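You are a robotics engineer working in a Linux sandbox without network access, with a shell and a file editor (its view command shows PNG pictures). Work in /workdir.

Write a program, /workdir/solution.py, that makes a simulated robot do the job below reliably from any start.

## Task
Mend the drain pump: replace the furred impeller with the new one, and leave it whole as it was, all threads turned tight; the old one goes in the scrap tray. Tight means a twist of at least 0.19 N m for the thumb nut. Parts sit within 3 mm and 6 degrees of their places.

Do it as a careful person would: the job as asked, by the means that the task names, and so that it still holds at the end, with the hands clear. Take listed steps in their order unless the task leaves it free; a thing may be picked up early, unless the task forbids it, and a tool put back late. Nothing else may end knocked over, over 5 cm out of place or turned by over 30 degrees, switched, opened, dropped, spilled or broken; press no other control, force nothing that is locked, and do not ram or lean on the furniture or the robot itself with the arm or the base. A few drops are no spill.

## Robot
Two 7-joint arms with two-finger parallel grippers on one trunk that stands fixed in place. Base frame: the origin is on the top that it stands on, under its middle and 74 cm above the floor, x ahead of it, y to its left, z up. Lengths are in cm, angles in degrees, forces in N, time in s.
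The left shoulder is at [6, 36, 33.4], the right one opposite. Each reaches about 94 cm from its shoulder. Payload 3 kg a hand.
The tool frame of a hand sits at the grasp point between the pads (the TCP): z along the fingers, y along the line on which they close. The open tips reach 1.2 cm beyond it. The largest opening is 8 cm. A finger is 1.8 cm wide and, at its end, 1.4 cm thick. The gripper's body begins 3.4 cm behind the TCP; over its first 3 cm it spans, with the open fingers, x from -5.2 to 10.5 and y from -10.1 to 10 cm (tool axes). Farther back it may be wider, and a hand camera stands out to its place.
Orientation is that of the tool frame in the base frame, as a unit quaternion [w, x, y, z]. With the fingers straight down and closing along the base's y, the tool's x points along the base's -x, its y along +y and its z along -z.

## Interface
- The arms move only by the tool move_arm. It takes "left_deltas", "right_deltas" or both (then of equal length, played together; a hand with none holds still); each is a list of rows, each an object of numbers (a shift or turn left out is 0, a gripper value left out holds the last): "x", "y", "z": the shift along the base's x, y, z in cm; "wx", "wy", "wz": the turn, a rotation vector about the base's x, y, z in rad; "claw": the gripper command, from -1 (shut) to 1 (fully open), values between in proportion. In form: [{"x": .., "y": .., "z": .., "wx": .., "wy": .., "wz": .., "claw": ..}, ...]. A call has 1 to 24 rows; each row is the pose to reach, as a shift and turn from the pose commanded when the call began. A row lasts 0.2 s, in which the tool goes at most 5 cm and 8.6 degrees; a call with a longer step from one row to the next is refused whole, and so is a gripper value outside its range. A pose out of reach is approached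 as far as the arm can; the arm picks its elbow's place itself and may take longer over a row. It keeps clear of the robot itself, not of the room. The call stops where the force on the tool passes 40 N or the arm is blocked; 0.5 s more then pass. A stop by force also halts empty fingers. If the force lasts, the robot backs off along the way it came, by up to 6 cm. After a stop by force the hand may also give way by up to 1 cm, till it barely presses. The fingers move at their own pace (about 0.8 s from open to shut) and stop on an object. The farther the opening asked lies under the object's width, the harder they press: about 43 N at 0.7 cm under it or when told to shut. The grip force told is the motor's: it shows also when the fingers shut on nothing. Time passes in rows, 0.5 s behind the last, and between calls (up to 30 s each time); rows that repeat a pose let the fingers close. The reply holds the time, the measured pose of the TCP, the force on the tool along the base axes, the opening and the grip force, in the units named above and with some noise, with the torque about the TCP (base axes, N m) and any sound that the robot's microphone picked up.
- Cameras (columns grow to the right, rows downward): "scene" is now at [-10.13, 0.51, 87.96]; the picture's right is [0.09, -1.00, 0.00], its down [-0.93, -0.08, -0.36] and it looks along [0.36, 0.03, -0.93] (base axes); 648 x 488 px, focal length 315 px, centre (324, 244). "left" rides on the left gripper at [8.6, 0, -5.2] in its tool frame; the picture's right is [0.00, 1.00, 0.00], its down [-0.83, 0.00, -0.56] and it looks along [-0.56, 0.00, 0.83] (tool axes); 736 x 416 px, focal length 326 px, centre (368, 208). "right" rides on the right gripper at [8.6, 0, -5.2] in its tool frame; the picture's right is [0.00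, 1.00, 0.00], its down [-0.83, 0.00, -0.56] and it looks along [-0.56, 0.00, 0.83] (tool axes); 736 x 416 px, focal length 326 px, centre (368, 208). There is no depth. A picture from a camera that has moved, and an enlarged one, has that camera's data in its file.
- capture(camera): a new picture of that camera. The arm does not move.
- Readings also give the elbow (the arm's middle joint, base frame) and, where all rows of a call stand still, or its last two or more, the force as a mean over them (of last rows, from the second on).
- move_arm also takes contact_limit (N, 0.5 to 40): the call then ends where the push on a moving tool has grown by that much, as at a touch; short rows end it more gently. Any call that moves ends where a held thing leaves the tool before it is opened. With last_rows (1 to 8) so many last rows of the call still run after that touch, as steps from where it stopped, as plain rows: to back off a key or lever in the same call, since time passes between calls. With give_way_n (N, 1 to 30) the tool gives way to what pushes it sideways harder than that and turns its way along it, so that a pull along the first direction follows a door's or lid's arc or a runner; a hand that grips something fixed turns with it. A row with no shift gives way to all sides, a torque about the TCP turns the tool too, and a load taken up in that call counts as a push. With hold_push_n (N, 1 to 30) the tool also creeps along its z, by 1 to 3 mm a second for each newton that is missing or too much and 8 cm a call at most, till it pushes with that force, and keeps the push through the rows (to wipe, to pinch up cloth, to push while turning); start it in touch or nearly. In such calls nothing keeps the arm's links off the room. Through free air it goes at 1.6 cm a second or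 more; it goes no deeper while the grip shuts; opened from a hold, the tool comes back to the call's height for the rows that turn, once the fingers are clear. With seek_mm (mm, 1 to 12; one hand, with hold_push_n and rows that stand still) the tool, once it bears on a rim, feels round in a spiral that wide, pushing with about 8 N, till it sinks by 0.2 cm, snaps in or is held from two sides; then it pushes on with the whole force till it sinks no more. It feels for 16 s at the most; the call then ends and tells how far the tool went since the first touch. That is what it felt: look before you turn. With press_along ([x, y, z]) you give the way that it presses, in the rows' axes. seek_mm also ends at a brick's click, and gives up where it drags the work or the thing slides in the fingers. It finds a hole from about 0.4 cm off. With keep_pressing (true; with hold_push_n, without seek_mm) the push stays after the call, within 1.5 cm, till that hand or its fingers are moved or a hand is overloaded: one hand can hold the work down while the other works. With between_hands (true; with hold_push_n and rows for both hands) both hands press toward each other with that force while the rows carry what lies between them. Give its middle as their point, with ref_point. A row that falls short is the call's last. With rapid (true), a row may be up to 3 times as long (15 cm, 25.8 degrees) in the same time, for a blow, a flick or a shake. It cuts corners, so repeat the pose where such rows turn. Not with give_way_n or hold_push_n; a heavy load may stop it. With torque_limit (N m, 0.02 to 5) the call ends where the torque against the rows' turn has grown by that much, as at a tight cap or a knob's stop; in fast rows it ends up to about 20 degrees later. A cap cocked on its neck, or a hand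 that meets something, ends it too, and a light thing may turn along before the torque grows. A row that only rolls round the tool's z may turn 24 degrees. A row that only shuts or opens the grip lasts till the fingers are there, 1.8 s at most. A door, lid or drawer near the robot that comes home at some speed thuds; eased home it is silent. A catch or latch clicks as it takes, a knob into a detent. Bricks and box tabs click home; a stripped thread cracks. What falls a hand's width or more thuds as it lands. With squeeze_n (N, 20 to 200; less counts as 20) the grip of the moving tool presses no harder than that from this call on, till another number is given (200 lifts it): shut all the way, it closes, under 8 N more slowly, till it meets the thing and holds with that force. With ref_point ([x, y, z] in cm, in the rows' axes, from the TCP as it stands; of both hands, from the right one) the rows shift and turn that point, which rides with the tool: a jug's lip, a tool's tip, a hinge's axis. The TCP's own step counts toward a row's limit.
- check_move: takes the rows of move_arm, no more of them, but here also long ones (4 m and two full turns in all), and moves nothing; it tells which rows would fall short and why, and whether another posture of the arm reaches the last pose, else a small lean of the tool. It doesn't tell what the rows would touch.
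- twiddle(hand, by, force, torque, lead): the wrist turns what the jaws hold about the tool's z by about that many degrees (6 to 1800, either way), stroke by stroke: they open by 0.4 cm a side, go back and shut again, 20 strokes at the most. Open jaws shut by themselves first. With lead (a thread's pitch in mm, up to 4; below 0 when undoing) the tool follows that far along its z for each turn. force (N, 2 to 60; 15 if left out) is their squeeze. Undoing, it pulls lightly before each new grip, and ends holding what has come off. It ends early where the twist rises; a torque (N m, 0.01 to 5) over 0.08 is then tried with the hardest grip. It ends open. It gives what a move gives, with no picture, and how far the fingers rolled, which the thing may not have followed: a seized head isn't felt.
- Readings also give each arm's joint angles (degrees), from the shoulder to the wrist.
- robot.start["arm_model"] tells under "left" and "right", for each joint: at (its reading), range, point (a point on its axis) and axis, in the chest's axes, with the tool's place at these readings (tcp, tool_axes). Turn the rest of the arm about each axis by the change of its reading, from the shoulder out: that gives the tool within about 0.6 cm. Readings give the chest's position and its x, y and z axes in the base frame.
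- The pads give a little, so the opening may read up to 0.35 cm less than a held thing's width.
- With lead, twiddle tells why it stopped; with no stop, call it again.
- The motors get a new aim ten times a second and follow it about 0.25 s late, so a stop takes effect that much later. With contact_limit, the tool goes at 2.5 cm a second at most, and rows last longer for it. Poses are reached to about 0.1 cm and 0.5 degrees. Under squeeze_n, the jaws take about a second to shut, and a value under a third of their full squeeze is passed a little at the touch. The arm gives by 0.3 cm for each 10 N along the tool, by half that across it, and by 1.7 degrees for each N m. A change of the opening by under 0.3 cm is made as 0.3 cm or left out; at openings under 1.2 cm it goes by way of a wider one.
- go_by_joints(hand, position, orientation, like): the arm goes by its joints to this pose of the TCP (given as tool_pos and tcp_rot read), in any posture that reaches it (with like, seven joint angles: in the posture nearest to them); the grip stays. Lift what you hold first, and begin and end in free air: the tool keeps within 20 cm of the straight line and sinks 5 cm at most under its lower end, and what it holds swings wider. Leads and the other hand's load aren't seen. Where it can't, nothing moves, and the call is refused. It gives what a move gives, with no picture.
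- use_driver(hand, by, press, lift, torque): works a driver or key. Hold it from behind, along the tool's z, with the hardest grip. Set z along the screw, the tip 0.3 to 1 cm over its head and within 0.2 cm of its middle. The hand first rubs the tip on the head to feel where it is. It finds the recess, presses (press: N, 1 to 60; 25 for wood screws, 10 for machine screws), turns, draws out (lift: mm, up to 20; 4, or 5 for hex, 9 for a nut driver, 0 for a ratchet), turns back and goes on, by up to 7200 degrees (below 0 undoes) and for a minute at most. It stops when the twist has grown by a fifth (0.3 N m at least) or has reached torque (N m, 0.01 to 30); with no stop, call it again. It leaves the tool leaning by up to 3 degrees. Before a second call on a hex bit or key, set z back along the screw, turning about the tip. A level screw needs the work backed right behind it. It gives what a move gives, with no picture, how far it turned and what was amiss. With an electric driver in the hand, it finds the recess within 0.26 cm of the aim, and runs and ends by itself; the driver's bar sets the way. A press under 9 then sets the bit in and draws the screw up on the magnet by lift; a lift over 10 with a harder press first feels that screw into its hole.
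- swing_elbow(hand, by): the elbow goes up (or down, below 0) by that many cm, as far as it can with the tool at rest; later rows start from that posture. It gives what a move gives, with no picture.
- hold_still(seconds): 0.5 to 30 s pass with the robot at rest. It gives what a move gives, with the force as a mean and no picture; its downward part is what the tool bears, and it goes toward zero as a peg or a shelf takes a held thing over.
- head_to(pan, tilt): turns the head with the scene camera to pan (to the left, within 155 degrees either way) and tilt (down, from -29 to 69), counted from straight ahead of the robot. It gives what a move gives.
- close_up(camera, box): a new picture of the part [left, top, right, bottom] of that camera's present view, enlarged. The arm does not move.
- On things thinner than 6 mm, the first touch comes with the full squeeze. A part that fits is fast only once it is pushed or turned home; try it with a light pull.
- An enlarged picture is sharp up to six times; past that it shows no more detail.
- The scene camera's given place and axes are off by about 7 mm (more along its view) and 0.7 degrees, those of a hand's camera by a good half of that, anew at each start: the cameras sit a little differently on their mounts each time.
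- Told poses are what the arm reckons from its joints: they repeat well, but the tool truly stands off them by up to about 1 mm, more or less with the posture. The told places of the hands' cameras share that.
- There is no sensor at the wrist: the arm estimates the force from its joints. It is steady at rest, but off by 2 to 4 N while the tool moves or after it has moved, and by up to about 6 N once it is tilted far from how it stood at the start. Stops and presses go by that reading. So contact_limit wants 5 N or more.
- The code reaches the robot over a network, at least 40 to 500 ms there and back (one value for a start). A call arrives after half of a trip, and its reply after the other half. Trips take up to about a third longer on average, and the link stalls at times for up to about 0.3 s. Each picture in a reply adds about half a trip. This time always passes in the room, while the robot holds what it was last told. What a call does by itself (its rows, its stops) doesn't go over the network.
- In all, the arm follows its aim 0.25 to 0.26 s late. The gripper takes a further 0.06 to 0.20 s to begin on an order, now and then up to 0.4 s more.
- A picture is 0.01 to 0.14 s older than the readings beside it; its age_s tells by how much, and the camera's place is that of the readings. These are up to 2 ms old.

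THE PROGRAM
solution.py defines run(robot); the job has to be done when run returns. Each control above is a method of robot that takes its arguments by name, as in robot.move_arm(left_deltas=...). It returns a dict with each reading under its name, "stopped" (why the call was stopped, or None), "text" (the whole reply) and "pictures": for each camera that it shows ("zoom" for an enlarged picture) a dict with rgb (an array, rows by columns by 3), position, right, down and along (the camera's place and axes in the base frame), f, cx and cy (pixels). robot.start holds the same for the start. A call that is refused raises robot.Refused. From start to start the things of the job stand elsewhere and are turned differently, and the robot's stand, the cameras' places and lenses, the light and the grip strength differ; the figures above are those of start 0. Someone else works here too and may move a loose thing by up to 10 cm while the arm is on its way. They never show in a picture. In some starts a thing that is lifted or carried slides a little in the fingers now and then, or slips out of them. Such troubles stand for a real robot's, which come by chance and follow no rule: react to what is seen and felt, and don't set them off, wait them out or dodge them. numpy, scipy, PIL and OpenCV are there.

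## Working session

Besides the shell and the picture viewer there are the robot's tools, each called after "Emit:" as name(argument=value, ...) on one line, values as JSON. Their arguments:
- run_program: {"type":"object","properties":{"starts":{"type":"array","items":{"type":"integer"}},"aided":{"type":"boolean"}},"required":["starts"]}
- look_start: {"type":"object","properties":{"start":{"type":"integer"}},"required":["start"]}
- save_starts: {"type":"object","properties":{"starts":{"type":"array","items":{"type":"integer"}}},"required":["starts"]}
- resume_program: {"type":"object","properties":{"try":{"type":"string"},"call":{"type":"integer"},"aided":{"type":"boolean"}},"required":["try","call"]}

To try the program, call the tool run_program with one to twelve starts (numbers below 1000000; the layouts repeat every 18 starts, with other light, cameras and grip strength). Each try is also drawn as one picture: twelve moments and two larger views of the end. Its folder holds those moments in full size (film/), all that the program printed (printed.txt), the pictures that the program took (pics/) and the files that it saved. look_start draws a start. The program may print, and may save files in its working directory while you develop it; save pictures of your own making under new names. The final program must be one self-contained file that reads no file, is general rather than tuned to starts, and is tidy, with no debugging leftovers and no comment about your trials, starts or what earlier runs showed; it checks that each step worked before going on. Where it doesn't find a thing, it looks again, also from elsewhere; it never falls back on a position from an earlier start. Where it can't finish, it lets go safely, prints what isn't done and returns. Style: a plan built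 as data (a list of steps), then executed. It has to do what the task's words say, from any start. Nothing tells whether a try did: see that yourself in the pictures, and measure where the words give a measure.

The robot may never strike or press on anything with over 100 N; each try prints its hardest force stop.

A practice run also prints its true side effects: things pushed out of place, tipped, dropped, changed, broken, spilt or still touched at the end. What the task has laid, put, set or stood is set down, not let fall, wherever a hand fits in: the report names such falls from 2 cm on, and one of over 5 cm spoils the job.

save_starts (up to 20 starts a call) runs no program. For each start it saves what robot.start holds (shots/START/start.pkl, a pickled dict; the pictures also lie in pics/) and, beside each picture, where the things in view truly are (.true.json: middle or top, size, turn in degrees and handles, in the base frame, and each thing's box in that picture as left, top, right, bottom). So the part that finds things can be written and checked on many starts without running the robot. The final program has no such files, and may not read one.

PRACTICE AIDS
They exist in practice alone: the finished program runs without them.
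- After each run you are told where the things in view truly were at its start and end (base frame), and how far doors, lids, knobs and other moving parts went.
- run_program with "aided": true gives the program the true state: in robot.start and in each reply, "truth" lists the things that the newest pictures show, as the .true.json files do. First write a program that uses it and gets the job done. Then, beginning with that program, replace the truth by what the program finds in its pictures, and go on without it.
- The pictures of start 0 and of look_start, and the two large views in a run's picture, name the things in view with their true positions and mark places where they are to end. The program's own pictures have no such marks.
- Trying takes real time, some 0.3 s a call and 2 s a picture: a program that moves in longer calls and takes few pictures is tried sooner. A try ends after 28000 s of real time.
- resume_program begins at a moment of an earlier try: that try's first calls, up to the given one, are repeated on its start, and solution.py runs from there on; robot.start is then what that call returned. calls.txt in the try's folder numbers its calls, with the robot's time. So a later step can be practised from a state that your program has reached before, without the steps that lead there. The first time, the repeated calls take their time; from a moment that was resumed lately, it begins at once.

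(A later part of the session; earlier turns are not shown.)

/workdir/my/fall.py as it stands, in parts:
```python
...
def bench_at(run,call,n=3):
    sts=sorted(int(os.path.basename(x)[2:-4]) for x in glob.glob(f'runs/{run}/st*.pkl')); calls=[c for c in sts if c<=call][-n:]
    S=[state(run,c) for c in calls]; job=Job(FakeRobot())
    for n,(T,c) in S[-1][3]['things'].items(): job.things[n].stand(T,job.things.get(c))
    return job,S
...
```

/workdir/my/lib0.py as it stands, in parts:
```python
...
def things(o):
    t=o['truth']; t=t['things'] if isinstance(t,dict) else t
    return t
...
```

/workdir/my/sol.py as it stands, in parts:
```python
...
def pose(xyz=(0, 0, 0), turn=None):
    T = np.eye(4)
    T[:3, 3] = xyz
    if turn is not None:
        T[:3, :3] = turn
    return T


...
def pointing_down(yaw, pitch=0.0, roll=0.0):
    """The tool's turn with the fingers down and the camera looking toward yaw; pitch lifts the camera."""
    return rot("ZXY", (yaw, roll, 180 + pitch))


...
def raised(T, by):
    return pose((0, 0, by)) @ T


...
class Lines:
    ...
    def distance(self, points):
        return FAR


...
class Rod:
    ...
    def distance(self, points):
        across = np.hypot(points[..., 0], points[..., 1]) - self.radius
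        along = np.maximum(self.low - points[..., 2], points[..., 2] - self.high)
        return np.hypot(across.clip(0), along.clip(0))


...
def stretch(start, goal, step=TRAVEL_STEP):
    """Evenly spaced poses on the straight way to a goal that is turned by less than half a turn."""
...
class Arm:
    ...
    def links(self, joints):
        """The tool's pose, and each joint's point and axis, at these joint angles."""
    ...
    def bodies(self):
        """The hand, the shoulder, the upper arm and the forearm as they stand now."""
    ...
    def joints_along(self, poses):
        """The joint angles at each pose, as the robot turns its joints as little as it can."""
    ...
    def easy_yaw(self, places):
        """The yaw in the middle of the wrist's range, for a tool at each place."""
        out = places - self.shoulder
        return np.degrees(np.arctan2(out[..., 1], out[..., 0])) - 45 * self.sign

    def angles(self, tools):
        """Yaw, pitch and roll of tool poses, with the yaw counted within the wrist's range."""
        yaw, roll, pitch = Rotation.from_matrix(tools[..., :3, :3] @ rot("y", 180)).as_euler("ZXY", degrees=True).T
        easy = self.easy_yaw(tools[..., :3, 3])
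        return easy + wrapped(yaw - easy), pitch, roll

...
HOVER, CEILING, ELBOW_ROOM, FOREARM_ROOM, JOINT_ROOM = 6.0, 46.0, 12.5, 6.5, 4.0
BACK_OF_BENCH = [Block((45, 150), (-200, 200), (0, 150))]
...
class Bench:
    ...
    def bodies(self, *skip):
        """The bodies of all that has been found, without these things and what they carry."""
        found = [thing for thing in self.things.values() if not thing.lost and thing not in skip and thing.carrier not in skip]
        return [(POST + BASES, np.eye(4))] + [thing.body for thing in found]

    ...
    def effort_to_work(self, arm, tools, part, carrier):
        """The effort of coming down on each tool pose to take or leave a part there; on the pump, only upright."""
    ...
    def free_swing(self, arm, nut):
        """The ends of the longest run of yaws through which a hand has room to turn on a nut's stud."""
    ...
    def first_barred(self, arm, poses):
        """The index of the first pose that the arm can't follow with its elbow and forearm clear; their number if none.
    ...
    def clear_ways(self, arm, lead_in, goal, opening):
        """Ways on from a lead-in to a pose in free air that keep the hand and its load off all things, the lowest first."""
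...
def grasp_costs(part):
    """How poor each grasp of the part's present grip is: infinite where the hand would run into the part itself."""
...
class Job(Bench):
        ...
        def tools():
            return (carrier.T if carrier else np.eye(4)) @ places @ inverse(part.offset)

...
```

```bash
cd /workdir; grep -n "==== unscrew right" runs/041_start41/log.txt | head -2; awk '/==== unscrew right/{f=1} f' runs/041_start41/log.txt | head -60 | cut -c1-230; grep -n calibrate runs/041_start41/log.txt runs/039_start5/log.txt runs/039_start23/log.txt
```

```text
121:[95 194s] ==== unscrew right nut
137:[151 222s] ==== unscrew right nut
[95 194s] ==== unscrew right nut
[97 200s]   mv l 24  [47.7, 53.83, 28.53] F [-1.2, -1.4, -0.1] Tz -0.02 w 7.99 g 0.1 j [-14, -13, -9, -79] e 66  
[98 203s]   mv l 12  [27.94, 74.08, 37.98] F [-0.6, -1.5, -0.1] Tz -0.06 w 7.99 g 0.1 j [-37, -22, -21, -38] e 66  
[100 206s]   mv r 12  [14.19, -5.35, 29.12] F [-0.1, 1.0, -0.7] Tz 0.0 w 7.99 g 0.0 j [60, -34, 20, -45] e 64  
[101 206s]   pic
[103 210s]   mv r 12  [12.9, -2.82, 20.53] F [-0.4, 2.4, -0.2] Tz 0.13 w 7.99 g 0.1 j [48, -20, 28, 16] e 66  
[104 210s]   pic
[106 215s]   mv r 21  [15.87, -2.07, 20.18] F [-1.6, 0.2, -0.6] Tz -0.13 w 7.99 g 0.0 j [71, -21, 4, -122] e 66  
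[107 215s]   pic
[107 215s] best_fit [0.17, -0.17, -0.25, 0.0, 0.0, 0.0] 0.98 cpu0.1
[107 215s] best_fit [0.02, 0.02, -0.01, 0.11, -0.07, 0.06, -0.12, -0.04, -0.0, 0.16] 0.89 cpu0.7
[107 215s] calibrate right (12.69 -2.82 -0.00 y-44.8 l0.0) [ 0.186 -0.153 -0.263] [ 0.11  -0.072  0.057] cpu1.4
[149 215s] go_over right nut False cpu2.9
[149 215s] !!!! TROUBLE no hand can get at the right nut
[150 221s]   mv r 1  [15.87, -2.07, 20.18] F [-1.67, 0.26, -0.63] Tz -0.13 w 7.99 g 0.0 j [70, -21, 4, -122] e 66  
[151 222s]   mv r 1 {'contact_limit': 15} [15.87, -2.07, 20.72] F [-0.4, 0.8, 0.0] Tz -0.14 w 7.99 g 0.0 j [70, -22, 4, -122] e 66  
[151 222s] ==== unscrew right nut
[151 222s] go_over right nut False cpu0.0
[151 222s] !!!! TROUBLE no hand can get at the right nut
[152 222s]   mv r 1  [15.87, -2.09, 20.69] F [-0.45, 0.78, 0.0] Tz -0.14 w 7.99 g 0.2 j [70, -22, 4, -122] e 66  
[153 223s]   mv r 1 {'contact_limit': 15} [15.88, -2.08, 21.19] F [-1.0, 1.3, -0.8] Tz -0.1 w 7.99 g 0.1 j [71, -23, 4, -122] e 66  
[153 223s] ==== unscrew right nut
[153 223s] go_over right nut False cpu0.0
[153 223s] !!!! TROUBLE no hand can get at the right nut
[154 224s]   mv r 1  [15.89, -2.08, 21.18] F [-0.99, 1.31, -0.81] Tz -0.09 w 7.99 g 0.0 j [71, -23, 4, -122] e 66  
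[155 225s]   mv r 1 {'contact_limit': 15} [15.86, -2.07, 21.71] F [-1.3, -0.4, -1.7] Tz -0.04 w 7.99 g 0.1 j [71, -24, 4, -122] e 66  
[155 225s] ==== unscrew right nut
[155 225s] go_over right nut False cpu0.0
[155 225s] !!!! TROUBLE no hand can get at the right nut
[156 226s]   mv r 1  [15.85, -2.07, 21.69] F [-1.26, -0.47, -1.69] Tz -0.05 w 7.99 g 0.0 j [71, -24, 4, -122] e 66  
[157 226s]   mv r 1 {'contact_limit': 15} [15.87, -2.13, 22.21] F [-3.0, 1.3, -0.5] Tz -0.1 w 7.99 g 0.1 j [71, -25, 4, -122] e 66  
[157 226s] ==== unscrew right nut
[157 226s] go_over right nut False cpu0.0
[157 226s] !!!! TROUBLE no hand can get at the right nut
[158 227s]   mv r 1  [15.87, -2.13, 22.19] F [-3.03, 1.34, -0.52] Tz -0.1 w 7.99 g 0.0 j [71, -24, 4, -122] e 66  
[159 228s]   mv r 1 {'contact_limit': 15} [15.9, -2.03, 22.67] F [-2.5, 0.3, -0.8] Tz 0.02 w 7.99 g 0.0 j [71, -25, 4, -122] e 65  
[159 228s] ==== unscrew right nut
[159 228s] go_over right nut False cpu0.0
[159 228s] !!!! TROUBLE no hand can get at the right nut
[160 229s]   mv r 1  [15.9, -2.02, 22.67] F [-2.49, 0.26, -0.85] Tz 0.02 w 7.99 g 0.0 j [71, -25, 4, -122] e 65  
[161 230s]   mv r 1 {'contact_limit': 15} [15.89, -2.02, 23.22] F [-1.3, 1.5, -0.8] Tz 0.01 w 7.99 g 0.0 j [71, -26, 4, -122] e 65  
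[161 230s] ==== unscrew right nut
[161 230s] go_over right nut False cpu0.0
[161 230s] !!!! TROUBLE no hand can get at the right nut
[162 230s]   mv r 1  [15.88, -2.03, 23.19] F [-1.3, 1.5, -0.84] Tz 0.01 w 7.99 g 0.0 j [71, -26, 4, -122] e 65  
[163 231s]   mv r 1 {'contact_limit': 15} [15.87, -2.06, 23.69] F [-0.7, 1.3, -1.2] Tz 0.01 w 7.99 g 0.1 j [71, -26, 4, -122] e 65  
[165 236s]   mv r 16  [30.02, -20.04, 46.03] F [-1.7, 0.6, 0.9] Tz 0.08 w 7.99 g 0.1 j [29, -42, 10, -54] e 62  
runs/041_start41/log.txt:31:[25 60s] calibrate left (12.73 -2.84 -0.02 y-45.0 l0.0) [0.008 0.109 0.142] [-0.19   0.073 -0.06 ] cpu3.3
runs/041_start41/log.txt:132:[107 215s] calibrate right (12.69 -2.82 -0.00 y-44.8 l0.0) [ 0.186 -0.153 -0.263] [ 0.11  -0.072  0.057] cpu1.4
runs/039_start5/log.txt:31:[25 66s] calibrate left (12.74 -2.75 -0.08 y-45.2 l0.0) [ 0.319  0.02  -0.133] [ 0.296 -0.152  0.163] cpu5.0
runs/039_start5/log.txt:110:[88 205s] calibrate right (12.69 -2.82 -0.01 y-44.9 l0.0) [ 0.182  0.133 -0.532] [ 0.088 -0.397 -0.083] cpu1.1
runs/039_start23/log.txt:31:[25 63s] calibrate left (12.72 -2.80 -0.06 y-44.9 l0.0) [-0.105 -0.205  0.01 ] [ 0.256 -0.22   0.172] cpu3.0
runs/039_start23/log.txt:112:[90 195s] calibrate right (12.69 -2.83 0.01 y-44.9 l0.0) [ 0.455 -0.298 -0.009] [0.393 0.206 0.169] cpu1.4
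```

```bash
cd /workdir && W=220 my/tr.sh runs/041_start39 2 16 12 2>&1 | cut -c1-240; cat my/tr.sh
```

```text
grep: runs/runs/041_start39/log.txt: No such file or directory
--- runs/041_start39
sed: invalid option -- '1'
Usage: sed [OPTION]... {script-only-if-no-other-script} [input-file]...

  -n, --quiet, --silent
                 suppress automatic printing of pattern space
      --debug
                 annotate program execution
  -e script, --expression=script
                 add the script to the commands to be executed
  -f script-file, --file=script-file
                 add the contents of script-file to the commands to be executed
  --follow-symlinks
                 follow symlinks when processing in place
  -i[SUFFIX], --in-place[=SUFFIX]
                 edit files in place (makes backup if SUFFIX supplied)
  -l N, --line-length=N
                 specify the desired line-wrap length for the 'l' command
  --posix
                 disable all GNU extensions.
  -E, -r, --regexp-extended
                 use extended regular expressions in the script
                 (for portability use POSIX -E).
  -s, --separate
                 consider files as separate rather than as a single,
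                 continuous long stream.
      --sandbox
                 operate in sandbox mode (disable e/r/w commands).
  -u, --unbuffered
                 load minimal amounts of data from the input files and flush
                 the output buffers more often
  -z, --null-data
                 separate lines by NUL characters
      --help     display this help and exit
      --version  output version information and exit

If no -e, --expression, -f, or --file option is given, then the first
non-option argument is taken as the sed script to interpret.  All
remaining arguments are names of input files; if no input files are
specified, then the standard input is read.

GNU sed home page: <https://www.gnu.org/software/sed/>.
General help using GNU software: <https://www.gnu.org/gethelp/>.
#!/bin/bash
# tr.sh run nth before after: log around the nth trouble
n=$(grep -n '!!!!' runs/$1/log.txt | sed -n "$2p" | cut -d: -f1); echo "--- $1"
sed -n "$((n-$3)),$((n+$4))p" runs/$1/log.txt | grep -v "${5:-ZZZZ}" | sed -E "s/ cpu[0-9.]+//; s/'contact_limit'/cl/; s/'//g; s/  +/ /g; s/, /,/g" | cut -c1-${W:-165}
```

View /workdir/runs/041_start41/film.png

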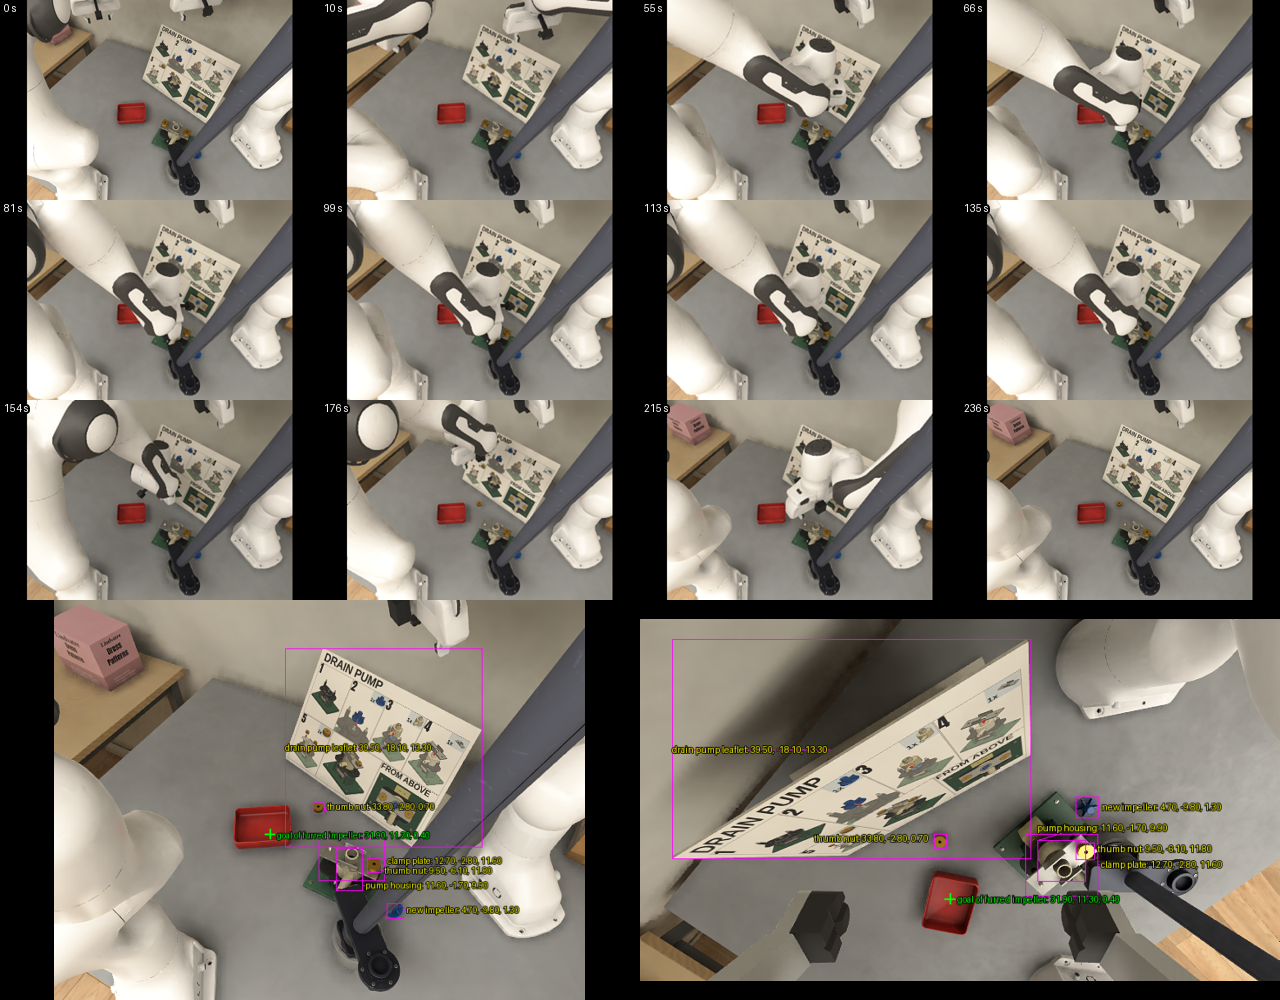

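```bash
cd /workdir && cat my/reach.py | head -40; cat my/mkresume.py | head -40; sed -n 105,112p runs/041_start41/calls.txt | cut -c1-300; ls runs/041_start41 | head -30; W=220 my/tr.sh 041_start39 2 14 10
```

```text
"""reach.py run:call:part[:n] : can the fallen part (or n random falls) be grasped or shoved, by the model"""
from fall import *
def can_grasp(job,part):
    best=np.inf
    for part.grip in part.grips:
        own=grasp_costs(part); o=np.isfinite(own)
        if o.any():
            for arm in job.arms: best=min(best,(own[o]+job.effort_to_work(arm,part.T@part.grip.grasps[o],part,None)).min())
        if np.isfinite(best): break
    return best
def can_shove(job,part):
    out=[]
    for arm in job.arms:
        s,e,c=job.shoves(arm,part); k=c.argmin()
        if np.isfinite(c[k]): out.append((arm.side[0],int(np.isfinite(c).sum()),round(c[k]),np.round(arm.angles(s[k])).tolist(),s[k][:2,3].round().tolist(),(e[k]-s[k])[:2,3].round(1).tolist()))
    return out
LIES={'nut':(0,90,180),'clamp':(0,180),'pump':(0,90,90,128),'imp':(0,129)}
if __name__=='__main__':
  for a in sys.argv[1:]:
    run,call,name,*n=a.split(':'); job,S=bench_at(run,int(call),1); part=[p for p in job.parts if p.name.startswith(name)][0]
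    if not n:
        t=time.time(); print(a,part.centre.round(1),can_grasp(job,part),can_shove(job,part),round(time.time()-t)); continue
    rng=np.random.default_rng(1); res=[0,0,0]; lies=[v for k,v in LIES.items() if k in part.name][0] if 'imp' not in part.name else LIES['imp']
    while sum(res)<int(n[0]):
        turn=rot('ZYZ',(rng.uniform(0,360),rng.choice(lies),rng.choice([90,270,180]))); az=rng.uniform(0,6.28); far=rng.uniform(7,25); last=None
        for r in np.arange(4,far,0.5):
            T=pose(job.pump.T[:3,3]*(1,1,0)+(r*math.cos(az),r*math.sin(az),-(part.hull@turn[2]).min()),turn); h=apply(T,part.hull)
            if distance(job.bodies(part),h).min()>0.02: last=T
            elif last is not None: break
        if last is None: continue
        part.stand(last); g=can_grasp(job,part)
        k=0 if np.isfinite(g) else 1 if can_shove(job,part) else 2; res[k]+=1
        if k==2: print('   stuck',part.centre.round(1),round(float(tilt_of(last))))
    print(a,'grasp/shove/stuck',res,flush=True)
"""mkresume.py rundir call : writes my/t_res.py, which rebuilds the Job at the last picture up to that call"""
import sys,pickle,glob,os,re,base64
import numpy as np
run,call=sys.argv[1],int(sys.argv[2])
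sts=[c for c in sorted(int(os.path.basename(x)[2:-4]) for x in glob.glob(f'runs/{run}/st*.pkl')) if c<=call]
st=pickle.load(open(f'runs/{run}/st{sts[-1]:03d}.pkl','rb'))
s0=pickle.load(open('shots/0/start.pkl','rb'))
fixes={}
for l in open(f'runs/{run}/log.txt'):
    m=re.match(r'\[(\d+) .*\] calibrate (\w+) \(.*\) \[(.*)\] \[(.*)\]',l)
    if m and int(m[1])<=call: fixes[m[2]]=[float(x) for x in (m[3]+' '+m[4]).split()]
n=int(run.split('start')[1]); p=f'shots/{n}/start.pkl'
if os.path.exists(p): s0=pickle.load(open(p,'rb'))
things={n:(T.round(4).tolist(),c) for n,(T,c) in st['things'].items()}
open('my/t_res.py','w').write(f'''
def _resumed(robot):
    r=robot.hold_still(seconds=0.5); robot.start.update(r)
    robot.start.setdefault('arm_model',{ {k:{a:np.array(b).tolist() for a,b in v.items()} for k,v in s0['arm_model'].items() if k in ('left','right')} })
    job=Job(robot); by={{**job.things,**{{a.side:a for a in job.arms}}}}
    for n,(T,c) in {things}.items(): job.things[n].stand(np.array(T),by.get(c))
    for a in job.arms:
        if a.side in {fixes}: a.fix,a.calibrated=nudge({fixes}[a.side]),True
    b0=job.bareness
    job.bareness=lambda views,places,radius: b0(views,places,radius) if views else 1.0*np.all(np.abs(apply(inverse(job.pump.T),places)[:,:2])<(30,55),axis=1)
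    return job
def _finish(robot,side,name,step,last=99):
    robot=_Robot(robot); job=_resumed(robot); job.worker=[a for a in job.arms if a.side==side][0]
    if name: job.things[name].lost=True
    for s in PLAN[step:last]:
        if not attempt(job,s): print('FAILED',title(s)); return
    print('done')
''')
105 210.2 s check_move
106 214.9 s move_arm
107 215.0 s capture
108 216.0 s check_move
109 216.1 s check_move
110 216.1 s check_move
111 216.2 s check_move
112 216.3 s check_move
calls.txt
film
film.png
log.txt
pics
printed.txt
solution.py
st004.pkl
st006.pkl
st008.pkl
st010.pkl
st012.pkl
st014.pkl
st019.pkl
st022.pkl
st025.pkl
st028.pkl
st031.pkl
st071.pkl
st078.pkl
st081.pkl
st085.pkl
st088.pkl
st091.pkl
st095.pkl
st101.pkl
st104.pkl
st107.pkl
--- 041_start39
[333 712s] pic
[333 712s] best_fit [-0.04,-0.03,-0.0,-0.03,0.01,-0.1] 0.94
[334 714s] mv r 1 {squeeze_n: 200} [58.96,-20.14,5.16] F [-0.52,2.04,1.25] Tz 0.22 w 2.55 g 44.2 j [6,30,9,9] e 57 
[335 716s] mv r 5 {cl: 15} [58.91,-20.09,7.68] F [-1.7,0.3,-1.3] Tz 0.01 w 2.55 g 44.2 j [6,26,10,8] e 58 
[336 717s] mv r 3 [58.94,-20.13,11.19] F [-3.0,1.5,-1.3] Tz 0.12 w 2.55 g 44.0 j [5,21,12,7] e 60 
[338 722s] mv r 21 [26.02,7.02,18.16] F [-1.0,1.0,-1.1] Tz 0.2 w 2.55 g 43.7 j [30,2,35,-69] e 65 
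[339 722s] pic
[339 722s] best_fit [0.01,0.0,0.07,0.3,-0.29] 0.85
[339 722s] check_hold pump housing askew=False (-0.01 -0.00 5.16 y-45.1 l179.6)
[339 722s] best_fit [0.02,0.0,-0.0,-0.0,0.0,0.06] 0.91
[339 722s] refresh_pump (26.05 6.96 -0.01 y-0.1 l0.0)
[339 722s] bring_over pump housing pump ((26.05 6.96 6.99 y-0.1 l0.0),array([135.,-0.,0.]))
[340 725s] mv r 8 {cl: 6} [26.05,6.83,14.89] F [-0.5,-0.2,0.4] Tz 0.12 w 2.55 g 44.3 j [30,7,34,-65] e 64 
[341 729s] mv r 17 {cl: 6} [26.14,6.95,12.18] F [0.1,-0.9,0.4] Tz 0.22 w 2.55 g 43.9 j [32,12,31,-61] e 63 row 16 (right hand): the force on the tool passed its limit at 40 N (the readings are from after th 
[341 729s] !!!! TROUBLE the right arm was stopped: stopped in row 16 (right hand): the force on the tool passed its limit at 40 N (the readings are from after the stop); the commanded pose is now the measured one
[342 732s] mv r 12 {cl: 15} [26.14,6.94,18.12] F [0.0,1.3,-0.6] Tz 0.1 w 2.55 g 43.7 j [30,2,35,-69] e 65 
[342 732s] ==== seat pump housing
[344 734s] mv r 3 [26.14,6.95,18.12] F [0.1,1.4,-0.7] Tz 0.11 w 2.55 g 43.7 j [30,2,35,-69] e 65 
[345 734s] pic
[345 734s] best_fit [0.01,-0.0,-0.04,0.08,-0.05] 0.84
[345 734s] check_hold pump housing askew=False (-0.00 0.00 5.16 y-45.1 l179.6)
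[345 734s] best_fit [-0.01,-0.01,-0.0,-0.0,0.0,0.02] 0.90
[345 734s] refresh_pump (26.04 6.95 -0.01 y-0.1 l0.0)
[345 734s] bring_over pump housing pump ((26.04 6.95 6.99 y-0.1 l0.0),array([135.,-0.,0.]))
[346 737s] mv r 7 {cl: 6} [25.99,6.88,14.86] F [-0.3,0.5,-0.9] Tz 0.16 w 2.55 g 44.2 j [30,7,34,-66] e 64 
```

```bash
cd /workdir && cat my/fall.py | head -40; grep -n "^\[106" runs/041_start41/log.txt | cut -c1-250; ls runs/041_start41/pics | tail -4; cat runs/041_start41/pics/107_right.json | head -30; grep -n "go_over right nut\|stroke_ends" runs/039_start5/log.txt runs/039_start23/log.txt | head -20; grep "sweep leaflet" runs/039_start5/log.txt runs/039_start23/log.txt runs/041_start41/log.txt
```

```text
"""fall.py run:call:part ... : see_fallen offline on the three pictures up to that call"""
from show import *
class FakeRobot:
    Refused=KeyError
    def __init__(s): s.start=pickle.load(open('/workdir/shots/0/start.pkl','rb'))
def bench_at(run,call,n=3):
    sts=sorted(int(os.path.basename(x)[2:-4]) for x in glob.glob(f'runs/{run}/st*.pkl')); calls=[c for c in sts if c<=call][-n:]
    S=[state(run,c) for c in calls]; job=Job(FakeRobot())
    for n,(T,c) in S[-1][3]['things'].items(): job.things[n].stand(T,job.things.get(c))
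    return job,S
def sheet(job,S,part,size=150):
    ims=[]
    for v,rgb,_,_ in S:
        sc=200/size; im=draw(v,[part.body],sc=sc,rgb=rgb,gain=1.3); u,w=(v.project(part.centre)*sc).astype(int); im=np.pad(im,((100,100),(100,100),(0,0)))
        u=np.clip(u,0,im.shape[1]-200); w=np.clip(w,0,im.shape[0]-200); ims.append(im[w:w+200,u:u+200])
    return ims
if __name__=='__main__':
    ims=[]
    for a in sys.argv[1:]:
        run,call,name=a.split(':'); run=run if '_' in run else '028_start'+run
        job,S=bench_at(run,int(call)); part=[p for p in job.parts if p.name.startswith(name)][0]; part.lost=True; t=time.time()
        views=[s[0] for s in S]; mid=np.mean([apply(v.cam,(0,0,29)) for v in views],0)*(1,1,0); part.stand(upright(*mid)); part.lost=True
        sup,T=job.see_fallen(views,part,part.T,15,[]); job.note_lie(part,T); ok=''
        print(a,ok,part.centre,'tilt',round(float(tilt_of(part.T))),'yaw',round(yaw_of(part.T)),getattr(part.carrier,'name',None),f'{sup:.2f} {time.time()-t:.0f}s',flush=True)
        pickle.dump((part.T,getattr(part.carrier,'name',None)),open(f'/tmp/f_{run}_{call}.pkl','wb'))
        ims+=sheet(job,S,part,40+20*part.radius)
    grid(ims,6)
128:[106 215s]   mv r 21  [15.87, -2.07, 20.18] F [-1.6, 0.2, -0.6] Tz -0.13 w 7.99 g 0.0 j [71, -21, 4, -122] e 66  
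127_right.json
127_right.png
131_right.json
131_right.png
runs/039_start5/log.txt:47:[34 83s] stroke_ends [-269.   31.] cpu0.0
runs/039_start5/log.txt:112:[90 210s] go_over right nut ('right', 0, array([150.,  -0.,   0.]), 0) cpu1.2
runs/039_start5/log.txt:125:[97 218s] stroke_ends [ 83. 213.] cpu0.0
runs/039_start5/log.txt:657:[393 843s] stroke_ends [-30. 270.] cpu0.0
runs/039_start5/log.txt:718:[448 959s] go_over right nut ('right', 0, array([135.,  -0.,  -0.]), 0) cpu0.3
runs/039_start5/log.txt:910:[508 1086s] go_over right nut ('right', 0, array([181.,  -0.,   0.]), 0) cpu0.3
runs/039_start5/log.txt:935:[522 1107s] stroke_ends [ 83. 213.] cpu0.0
runs/039_start23/log.txt:47:[34 77s] stroke_ends [-269.   31.] cpu0.0
runs/039_start23/log.txt:114:[92 200s] go_over right nut ('right', 0, array([150.,  -0.,   0.]), 0) cpu1.6
runs/039_start23/log.txt:127:[99 208s] stroke_ends [ 83. 213.] cpu0.0
runs/039_start23/log.txt:1042:[493 1051s] stroke_ends [-30. 270.] cpu0.0
runs/039_start23/log.txt:1111:[556 1165s] go_over right nut ('right', 0, array([135.,  -0.,  -0.]), 0) cpu0.3
runs/039_start23/log.txt:1136:[570 1185s] stroke_ends [ 83. 213.] cpu0.0
runs/039_start5/log.txt:[14 22s] sweep leaflet (39.25 -18.75 0.00 y-152.0 l0.0) 3.63 cpu8.2
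runs/039_start23/log.txt:[14 20s] sweep leaflet (40.00 -18.38 0.00 y-151.0 l0.0) 3.28 cpu8.1
runs/041_start41/log.txt:[14 19s] sweep leaflet (39.62 -18.38 0.00 y-152.0 l0.0) 3.79 cpu7.8cat: runs/041_start41/pics/107_right.json: No such file or directory
```

```bash
cd /workdir && cat > /tmp/r41.py <<'EOF'
import sys; sys.path.insert(0,'/workdir/my')
from fall import *
from scipy.optimize import least_squares
job,S=bench_at('041_start41',107,1)
job.things['new impeller'].lost=False
arm=job.arms[1]; job.worker=arm
T=S[-1][3]['tool']; arm.T=arm.aim=T
def setj(arm,T,j0127):
    def res(q):
        A=arm.links(q)[0]; return np.r_[(A-T)[:3,3],30*(A-T)[:3,:3].ravel(),0.3*(q[[0,1,2,6]]-j0127)]
    r=least_squares(res,np.array([j0127[0],j0127[1],j0127[2],120,0,70,j0127[3]],float)); arm.joints=r.x; print(r.x.round(),r.cost)
setj(arm,T,np.array([71,-21,4,-122.]))
l=job.arms[0]; l.T=l.aim=pose((27.94,74.08,37.98),pointing_down(l.easy_yaw(np.array((27.94,74.08,37.98))))); setj(l,l.T,np.array([-37,-22,-21,-38.]))
arm.first_short=lambda poses: len(poses)
print(arm.model['range'])
nut=job.things['right nut']; print(nut.T[:3,3],job.free_swing(arm,nut),job.free_swing(l,nut),arm.yaw)
own=grasp_costs(nut); tools=nut.T@nut.grip.grasps; cost=own+job.effort_to_work(arm,tools,nut,job.pump)
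for k in np.argsort(cost)[:8]:
    if not np.isfinite(cost[k]): break
    over=raised(tools[k],HOVER); print('yaw',np.round(arm.angles(tools[k])),round(cost[k],1))
    for lead in ([],stretch(arm.aim,pose((12,0,0))@arm.aim)):
      for way in itertools.islice(job.clear_ways(arm,lead,over,8),2):
        poses=[*way,*stretch(over,tools[k],2)]
        joints,(low,high)=np.array([arm.joints,*arm.joints_along(poses)]),np.transpose(arm.model['range'])
        limbs,back=np.array([arm.limbs(a) for a in joints]),[(BACK_OF_BENCH,job.pump.T)]
        el=distance(back,limbs[:,:2]).min(1); te=np.minimum(joints-low,high-joints).min(1); fa=distance(job.bodies(arm)[1:],limbs[:,2:]).min(1)
        print('  ',len(lead),len(way),len(poses),job.first_barred(arm,poses),'elbow',el.min().round(1),el[-1].round(1),'end',te.min().round(1),'fore',fa[0].round(1),fa.min().round(1),fa.argmin(),fa[-1].round(1),joints[-1].round())
EOF
python3 /tmp/r41.py
```

```text
[  71.  -21.    4.  163.    2.   38. -122.] 0.014829743811097194
[-37. -22. -21. 133.  -8.  68. -38.] 0.0050965434891078985
[[-164.0, 164.0], [-99.0, 99.0], [-164.0, 164.0], [6.0, 174.0], [-164.0, 164.0], [-33.0, 179.0], [-209.0, 119.0]]
[ 9.55 -6.13 11.08] (np.float64(83.22488189911326), np.float64(218.22488189911326)) (np.float64(-280.18545093398626), np.float64(-280.18545093398626)) 194.78881699854503
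yaw [150.  -0.   0.] 53.8
   0 8 11 5 elbow 19.6 22.9 end 0.3 fore 22.9 18.3 11 18.3 [ 69. -16.  19. 174.  14.  22. -76.]
   0 8 11 5 elbow 19.6 22.9 end 0.3 fore 22.9 18.3 11 18.3 [ 69. -16.  19. 174.  14.  22. -76.]
   4 13 16 10 elbow 19.4 22.8 end 0.2 fore 22.9 18.3 16 18.3 [ 70. -16.  17. 174.  13.  22. -75.]
   4 14 17 11 elbow 19.3 22.8 end 0.2 fore 22.9 18.3 17 18.3 [ 70. -16.  17. 174.  12.  22. -75.]
yaw [135.  -0.   0.] 57.8
   0 10 13 6 elbow 20.1 23.3 end 0.4 fore 22.9 18.4 13 18.4 [ 66. -16.  22. 174.  16.  22. -62.]
   0 10 13 7 elbow 20.1 23.3 end 0.4 fore 22.9 18.4 13 18.4 [ 66. -16.  22. 174.  16.  22. -62.]
   4 14 17 11 elbow 19.8 23.1 end 0.3 fore 22.9 18.4 17 18.4 [ 68. -16.  20. 174.  15.  22. -62.]
   4 14 17 11 elbow 19.8 23.0 end 0.3 fore 22.9 18.3 17 18.3 [ 68. -16.  20. 174.  14.  22. -61.]
yaw [165.  -0.   0.] 59.6
   0 6 9 3 elbow 19.1 22.6 end 0.2 fore 22.9 18.3 9 18.3 [ 71. -16.  15. 174.  11.  22. -89.]
   0 6 9 3 elbow 19.1 22.6 end 0.2 fore 22.9 18.3 9 18.3 [ 71. -16.  15. 174.  11.  22. -89.]
   4 13 16 10 elbow 19.0 22.6 end 0.2 fore 22.9 18.3 16 18.3 [ 72. -16.  15. 174.  11.  22. -89.]
   4 14 17 11 elbow 18.9 22.5 end 0.2 fore 22.9 18.3 17 18.3 [ 72. -16.  14. 174.  10.  22. -89.]
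yaw [120.  -0.   0.] 61.9
   0 12 15 8 elbow 20.7 23.6 end 0.5 fore 22.9 18.4 15 18.4 [ 64. -16.  25. 173.  18.  22. -49.]
   0 12 15 8 elbow 20.6 23.6 end 0.5 fore 22.9 18.4 15 18.4 [ 64. -16.  25. 173.  18.  22. -49.]
   4 16 19 13 elbow 20.3 23.4 end 0.4 fore 22.9 18.4 19 18.4 [ 65. -16.  23. 174.  17.  22. -48.]
   4 16 19 13 elbow 20.2 23.3 end 0.4 fore 22.9 18.4 19 18.4 [ 66. -16.  23. 174.  16.  22. -48.]
yaw [180.  -0.   0.] 65.7
   0 5 8 3 elbow 18.6 22.3 end 0.1 fore 22.9 18.3 8 18.3 [  74.  -15.   12.  174.    9.   21. -103.]
   0 5 8 3 elbow 18.6 22.3 end 0.1 fore 22.9 18.3 8 18.3 [  74.  -15.   12.  174.    9.   21. -103.]
   4 13 16 10 elbow 18.5 22.3 end 0.1 fore 22.9 18.3 16 18.3 [  74.  -15.   12.  174.    9.   21. -102.]
   4 14 17 11 elbow 18.5 22.3 end 0.1 fore 22.9 18.3 17 18.3 [  74.  -15.   12.  174.    8.   21. -102.]
yaw [105.  -0.   0.] 67.2
   0 14 17 10 elbow 21.2 23.9 end 0.6 fore 22.9 18.5 17 18.5 [ 61. -17.  29. 173.  21.  23. -36.]
   0 14 17 10 elbow 21.2 23.9 end 0.6 fore 22.9 18.5 17 18.5 [ 61. -17.  29. 173.  21.  23. -36.]
   4 18 21 14 elbow 20.8 23.7 end 0.5 fore 22.9 18.4 21 18.4 [ 63. -16.  26. 173.  19.  22. -34.]
   4 18 21 15 elbow 20.7 23.6 end 0.5 fore 22.9 18.4 21 18.4 [ 64. -16.  25. 173.  18.  22. -34.]
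yaw [195.  -0.  -0.] 71.3
   0 5 8 3 elbow 18.1 22.1 end 0.1 fore 22.9 18.3 8 18.3 [  76.  -15.    9.  174.    6.   21. -116.]
   0 5 8 3 elbow 18.1 22.1 end 0.1 fore 22.9 18.3 8 18.3 [  76.  -15.    9.  174.    6.   21. -116.]
   4 13 16 10 elbow 18.1 22.1 end 0.1 fore 22.9 18.3 16 18.3 [  76.  -15.    9.  174.    6.   21. -116.]
   4 14 17 11 elbow 18.1 22.1 end 0.1 fore 22.9 18.3 17 18.3 [  76.  -15.    9.  174.    6.   21. -116.]
yaw [90.  0.  0.] 75.5
   0 16 19 11 elbow 21.4 24.3 end 0.8 fore 22.9 18.6 19 18.6 [ 59. -17.  32. 173.  23.  23. -22.]
   0 16 19 12 elbow 21.4 24.3 end 0.8 fore 22.9 18.6 19 18.6 [ 59. -17.  32. 173.  23.  23. -22.]
   4 20 23 16 elbow 21.3 23.9 end 0.7 fore 22.9 18.5 23 18.5 [ 61. -17.  29. 173.  21.  23. -21.]
   4 20 23 17 elbow 21.1 23.9 end 0.6 fore 22.9 18.5 23 18.5 [ 62. -16.  28. 173.  21.  23. -20.]
```

```bash
cd /workdir && diff <(sed -n '1,/^# ---- development hooks/p' runs/039_start5/solution.py) my/sol.py | head -120; awk '/==== unscrew right/{f=1} f' runs/039_start5/log.txt | sed -n 12,50p | cut -c1-150
```

```text
307a308
> COIL = [Block((2.5, 5.8), (-2.5, 2.5), (0.6, 5))]
854c855
< HOVER, CEILING, ELBOW_ROOM, FOREARM_ROOM = 6.0, 46.0, 10.0, 6.5
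---
> HOVER, CEILING, ELBOW_ROOM, FOREARM_ROOM, JOINT_ROOM = 6.0, 46.0, 12.5, 6.5, 4.0
940c941
<         Where a joint would pass its end, the robot swings the elbow round, so it may be anywhere."""
---
>         Where a joint comes to its end, the robot swings the elbow round, so it may be anywhere."""
943,944c944,945
<         elbow = distance(back, limbs[:, :2]).min(1)
<         elbow[((joints < low - 1) | (joints > high + 1)).any(1)] = distance(back, arm.shoulder) - UPPER_ARM
---
>         elbow, to_end = distance(back, limbs[:, :2]).min(1), np.minimum(joints - low, high - joints).min(1)
>         elbow[to_end < min(JOINT_ROOM, to_end[0] - 1)] = distance(back, arm.shoulder) - UPPER_ARM
1007,1013c1008,1017
<     def view_of(self, arm, point, away, wish):
<         """A picture with this point in its middle, taken from so far away and as near to the wished yaw as is easy."""
<         turns = [(yaw, pitch) for yaw in range(0, 360, 15) for pitch in (0, 15, 30)]
<         tools = np.array([pose(point, pointing_down(*turn)) @ pose(-apply(CAMERA_MOUNT, (0, 0, away))) for turn in turns])
<         yaws, pitches = np.array(turns).T
<         cost = self.effort(arm, tools, WIDE, margin=2) + np.abs(wrapped(yaws - wish)) / 6 + pitches / 10
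<         cost += 20 * np.array([hidden(self.bodies()[:1], (T @ CAMERA_MOUNT)[:3, 3], np.array([point]))[0] for T in tools])
---
>     def view_of(self, arm, point, away, wish, earlier=()):
>         """A picture with this point in its middle, if possible from so far away, near the wished yaw, and unlike earlier ones."""
>         choices = lattice(range(0, 360, 15), (-15, 0, 15, 30), (away, away + 12))
>         tools = np.array([pose(point, pointing_down(yaw, pitch)) @ pose(-apply(CAMERA_MOUNT, (0, 0, far)))
>                           for yaw, pitch, far in choices])
>         (yaws, pitches, fars), cams = choices.T, tools @ CAMERA_MOUNT
>         cost = self.effort(arm, tools, WIDE, margin=2) + np.abs(wrapped(yaws - wish)) / 6 + np.abs(pitches) / 10
>         cost += 30 * (fars > away) + 10 * (pitches < 0)
>         cost += 20 * np.array([hidden(self.bodies()[:1], cam[:3, 3], np.array([point]))[0] for cam in cams])
>         cost += sum(40 * np.exp(-(tilt_of(inverse(view.cam) @ cams) / 25) ** 2) for view in earlier)
1112a1117,1120
>     def lookalikes(self, part):
>         """The bodies, not being parts, that have this part's colour."""
>         return [(COIL, self.pump.T)] if part.colour == "brass" else []
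> 
1116c1124,1125
<         others, colours = self.bodies(part), [view.likeness(part.colour) for view in views]
---
>         others = self.bodies(part)
>         colours = [view.likeness(part.colour) * view.uncovered(self.lookalikes(part)) for view in views]
1134c1143
<         supports, cover = self.bodies(part, self.leaflet)[1:], self.bodies(self.pump, self.tray, part)
---
>         supports, cover = self.bodies(part, self.leaflet)[1:], self.bodies(self.pump, self.tray, part) + self.lookalikes(part)
1142,1143c1151,1153
<         spun = [T @ upright(yaw=spin) for spin in range(0, part.symmetry, 20)]
<         flat = [upright(*(T @ half)[:2, 3], 0, yaw_of(T)) @ half @ pose(turn=rot("x", flip)) @ inverse(half) for flip in (0, 180)]
---
>         flips = [pose(turn=rot("x", angle)) @ inverse(half) for angle in (0, 180)]
>         spun = [T @ half @ flip @ upright(yaw=spin) for flip in flips for spin in range(0, part.symmetry, 20)]
>         flat = [upright(*(T @ half)[:2, 3], 0, yaw_of(T)) @ half @ flip for flip in flips]
1160a1171
>         views = []
1162c1173
<             view = self.view_of(self.worker, point, away, self.worker.easy_yaw(point) + turn)
---
>             view = self.view_of(self.worker, point, away, self.worker.easy_yaw(point) + turn, views)
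1163a1175
>                 views.append(view)
1215c1227
< REGRIPS, SHOVE = 6, 9
---
> REGRIPS, SHOVE, OPEN_BENCH = 6, 9, 22
1303c1315
<             room = gaps.clip(0, 8) + distance(self.bodies()[:1], moved).min(1).clip(0, 15)
---
>             room = gaps.clip(0, 8) + distance(self.bodies()[:1], moved).min(1).clip(0, 15) + moved[..., 0].min(1).clip(None, OPEN_BENCH)
1366,1369c1378,1384
<         T, support = self.fit_part(arm.look(), part, part.T)
<         if support < SEEN or not is_near(T, part.T, 0.25, 6):
<             raise missing(part, "isn't between the fingers")
<         part.stand(T, part.carrier)
---
>         view = arm.look()
>         if view.shows(apply(part.T, part.hull), self.bodies(part)).mean() > 0.4:
>             T, support = self.fit_part(view, part, part.T)
>             if support < SEEN or not is_near(T, part.T, 0.25, 6):
>                 arm.refused += [] if part.carrier is self.pump else [part.T @ grasp]
>                 raise missing(part, "isn't between the fingers")
>             part.stand(T, part.carrier)
1443c1458
<         elif not (part.level and self.see_loose(arm.look(), part, reach=2)):
---
>         elif part.askew or not self.see_loose(arm.look(), part, reach=2):
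1454a1470
>         cost += 0.7 * (OPEN_BENCH - distance(self.bodies()[:1], spots[..., :3, 3])).clip(0)
1710,1711d1725
< 
< # ---- development hooks
[88 205s] calibrate right (12.69 -2.82 -0.01 y-44.9 l0.0) [ 0.182  0.133 -0.532] [ 0.088 -0.397 -0.083] cpu1.1
[90 210s]   mv r 8  [9.43, -6.14, 18.61] F [1.0, -0.1, -0.1] Tz 0.04 w 3.0 g 0.0 j [86, -30, -4, -65] e 65  
[90 210s] go_over right nut ('right', 0, array([150.,  -0.,   0.]), 0) cpu1.2
[91 210s]   pic
[91 210s]      true thumb nut [9.5, -6.1, 11.8] in tool [ 0.03 -0.1   6.81] -134.0 0
[91 210s] best_fit [0.08, -0.04, -0.0, -0.0, 0.0, -0.13] 0.86 cpu0.1
[91 210s] refresh_pump (12.72 -2.91 -0.01 y-45.0 l0.0) cpu0.1
[91 210s] best_fit [-0.0, 0.02, 0.05, -0.02, 0.01, -0.01] 0.90 cpu0.0
[91 210s] see_on_pump right nut True (9.48 -6.14 11.14 y-45.0 l0.0) cpu0.1
[92 212s]   mv r 7 {'contact_limit': 8.0} [9.45, -6.13, 15.3] F [0.2, 0.4, 0.4] Tz 0.03 w 3.0 g 0.0 j [88, -22, -6, -63] e 66  
[93 216s]   mv r 15 {'contact_limit': 8.0} [9.51, -6.09, 12.71] F [0.3, -0.3, 0.3] Tz 0.08 w 3.0 g 0.1 j [98, -16, -18, -58] e 66  
[94 216s]   pic
[94 216s]      true thumb nut [9.5, -6.1, 11.8] in tool [-0.    0.01  0.91] -134.0 0
[94 216s] best_fit [-0.0, 0.04, -0.01, -0.04, 0.03, -0.03] 0.95 cpu0.0
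[95 218s]   mv r 1 {'squeeze_n': 200} [9.51, -6.11, 12.69] F [0.37, -0.63, 0.66] Tz 0.12 w 2.41 g 47.4 j [98, -16, -18, -58] e 66  
[97 218s] stroke_ends [ 83. 213.] cpu0.0
[98 220s]   mv r 3  [9.52, -6.1, 12.7] F [0.4, 0.3, 0.8] Tz 0.04 w 2.41 g 46.9 j [107, -17, -30, -116] e 66  
[99 222s]   mv r 1  [9.52, -6.1, 12.7] F [1.15, -0.71, 0.83] Tz 0.02 w 3.0 g 0.0 j [107, -17, -30, -116] e 66  
[100 224s]   mv r 8  [9.47, -6.19, 12.63] F [0.3, -0.2, 0.8] Tz 0.02 w 3.0 g 0.0 j [102, -16, -24, 13] e 66  
[101 225s]   mv r 1 {'squeeze_n': 40} [9.49, -6.19, 12.62] F [0.62, -0.16, 1.13] Tz 0.0 w 2.38 g 36.3 j [102, -16, -24, 13] e 66  
[102 227s]   mv r 6  [9.55, -6.07, 12.67] F [4.8, 6.1, 0.4] Tz 0.18 w 2.35 g 36.3 j [123, -21, -51, -105] e 65  
[103 229s]   mv r 1  [9.54, -6.07, 12.66] F [0.49, 0.66, 0.43] Tz 0.16 w 2.97 g 0.0 j [123, -21, -51, -105] e 65  
[104 232s]   mv r 8  [9.49, -6.23, 12.65] F [0.7, 0.4, 0.7] Tz -0.07 w 2.97 g 0.1 j [102, -17, -24, 13] e 66  
[105 233s]   mv r 1 {'squeeze_n': 40} [9.47, -6.22, 12.66] F [0.49, 0.43, 0.67] Tz -0.06 w 2.38 g 36.5 j [102, -17, -24, 13] e 66  
[106 235s]   mv r 6  [9.52, -6.09, 12.69] F [1.9, 4.4, 0.5] Tz 0.06 w 2.35 g 35.6 j [123, -21, -52, -105] e 65  
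[107 237s]   mv r 1  [9.51, -6.09, 12.69] F [0.77, -0.54, 0.49] Tz 0.03 w 2.97 g 0.0 j [123, -21, -52, -105] e 65  
[108 240s]   mv r 8  [9.43, -6.16, 12.69] F [0.3, 0.0, 0.9] Tz 0.03 w 2.97 g 0.1 j [102, -17, -25, 13] e 66  
[109 241s]   mv r 1 {'squeeze_n': 40} [9.47, -6.16, 12.7] F [0.75, 0.12, 0.94] Tz 0.02 w 2.41 g 36.6 j [102, -17, -25, 13] e 66  
[110 243s]   mv r 6  [9.54, -6.06, 12.72] F [4.1, 5.9, 2.0] Tz 0.13 w 2.41 g 36.7 j [122, -21, -51, -105] e 65  
[111 245s]   mv r 1  [9.54, -6.06, 12.72] F [-0.46, -0.17, 1.07] Tz 0.07 w 3.02 g 0.0 j [122, -21, -51, -105] e 65  
[112 247s]   mv r 8  [9.51, -6.23, 12.72] F [0.3, -1.4, 0.1] Tz 0.08 w 3.02 g 0.1 j [102, -17, -25, 13] e 66  
[113 248s]   mv r 1 {'squeeze_n': 40} [9.5, -6.22, 12.72] F [-0.03, -1.27, 0.18] Tz 0.06 w 2.38 g 36.5 j [102, -17, -25, 13] e 66  
[114 250s]   mv r 6  [9.56, -6.06, 12.75] F [4.6, 0.1, 3.0] Tz 0.09 w 2.35 g 35.7 j [123, -21, -52, -104] e 65  
[115 252s]   mv r 1  [9.56, -6.06, 12.74] F [-0.58, -1.81, 1.47] Tz 0.08 w 2.97 g 0.1 j [123, -21, -52, -104] e 65  
[116 255s]   mv r 8  [9.47, -6.18, 12.77] F [0.4, -1.5, -0.1] Tz 0.11 w 2.97 g 0.0 j [102, -17, -24, 12] e 66  
[117 256s]   mv r 1 {'squeeze_n': 40} [9.49, -6.18, 12.77] F [1.17, -1.05, 0.22] Tz 0.08 w 2.38 g 36.5 j [102, -17, -24, 13] e 66  
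[118 258s]   mv r 6  [9.51, -6.09, 12.79] F [2.7, 5.1, -0.1] Tz -0.04 w 2.35 g 36.0 j [123, -22, -52, -104] e 65  
[119 259s]   mv r 1  [9.46, -6.18, 12.79] F [0.72, 0.88, 0.14] Tz -0.02 w 2.97 g 0.2 j [123, -22, -52, -104] e 65  
[120 262s]   mv r 8  [9.46, -6.19, 12.82] F [0.5, -0.3, 0.7] Tz 0.22 w 2.97 g 0.0 j [102, -17, -24, 13] e 66  
```

```bash
cd /workdir && grep -l "blocked" runs/03[4-9]*/log.txt runs/040*/log.txt; grep -h "blocked" runs/039*/log.txt runs/040*/log.txt | grep " mv " | cut -c1-260 | head -12; grep -n "blocked" runs/039*/log.txt runs/040*/log.txt | cut -c1-60 | head -12
```

```text
runs/035_start6/log.txt
runs/038_start2/log.txt
runs/039_start2/log.txt
[555 988s]   mv l 14 {'contact_limit': 8.0} [19.69, 13.43, 3.22] F [2.4, 1.3, 0.5] Tz 0.19 w 2.98 g 0.1 j [155, -36, -119, -132] e 56 row 14 (left hand): the arm was blocked (forearm on something outside); the commanded pose is now t ['the left forearm leant o
runs/039_start2/log.txt:1048:[555 988s]   mv l 14 {'contact_
runs/039_start2/log.txt:1049:[555 988s] !!!! TROUBLE the lef
```

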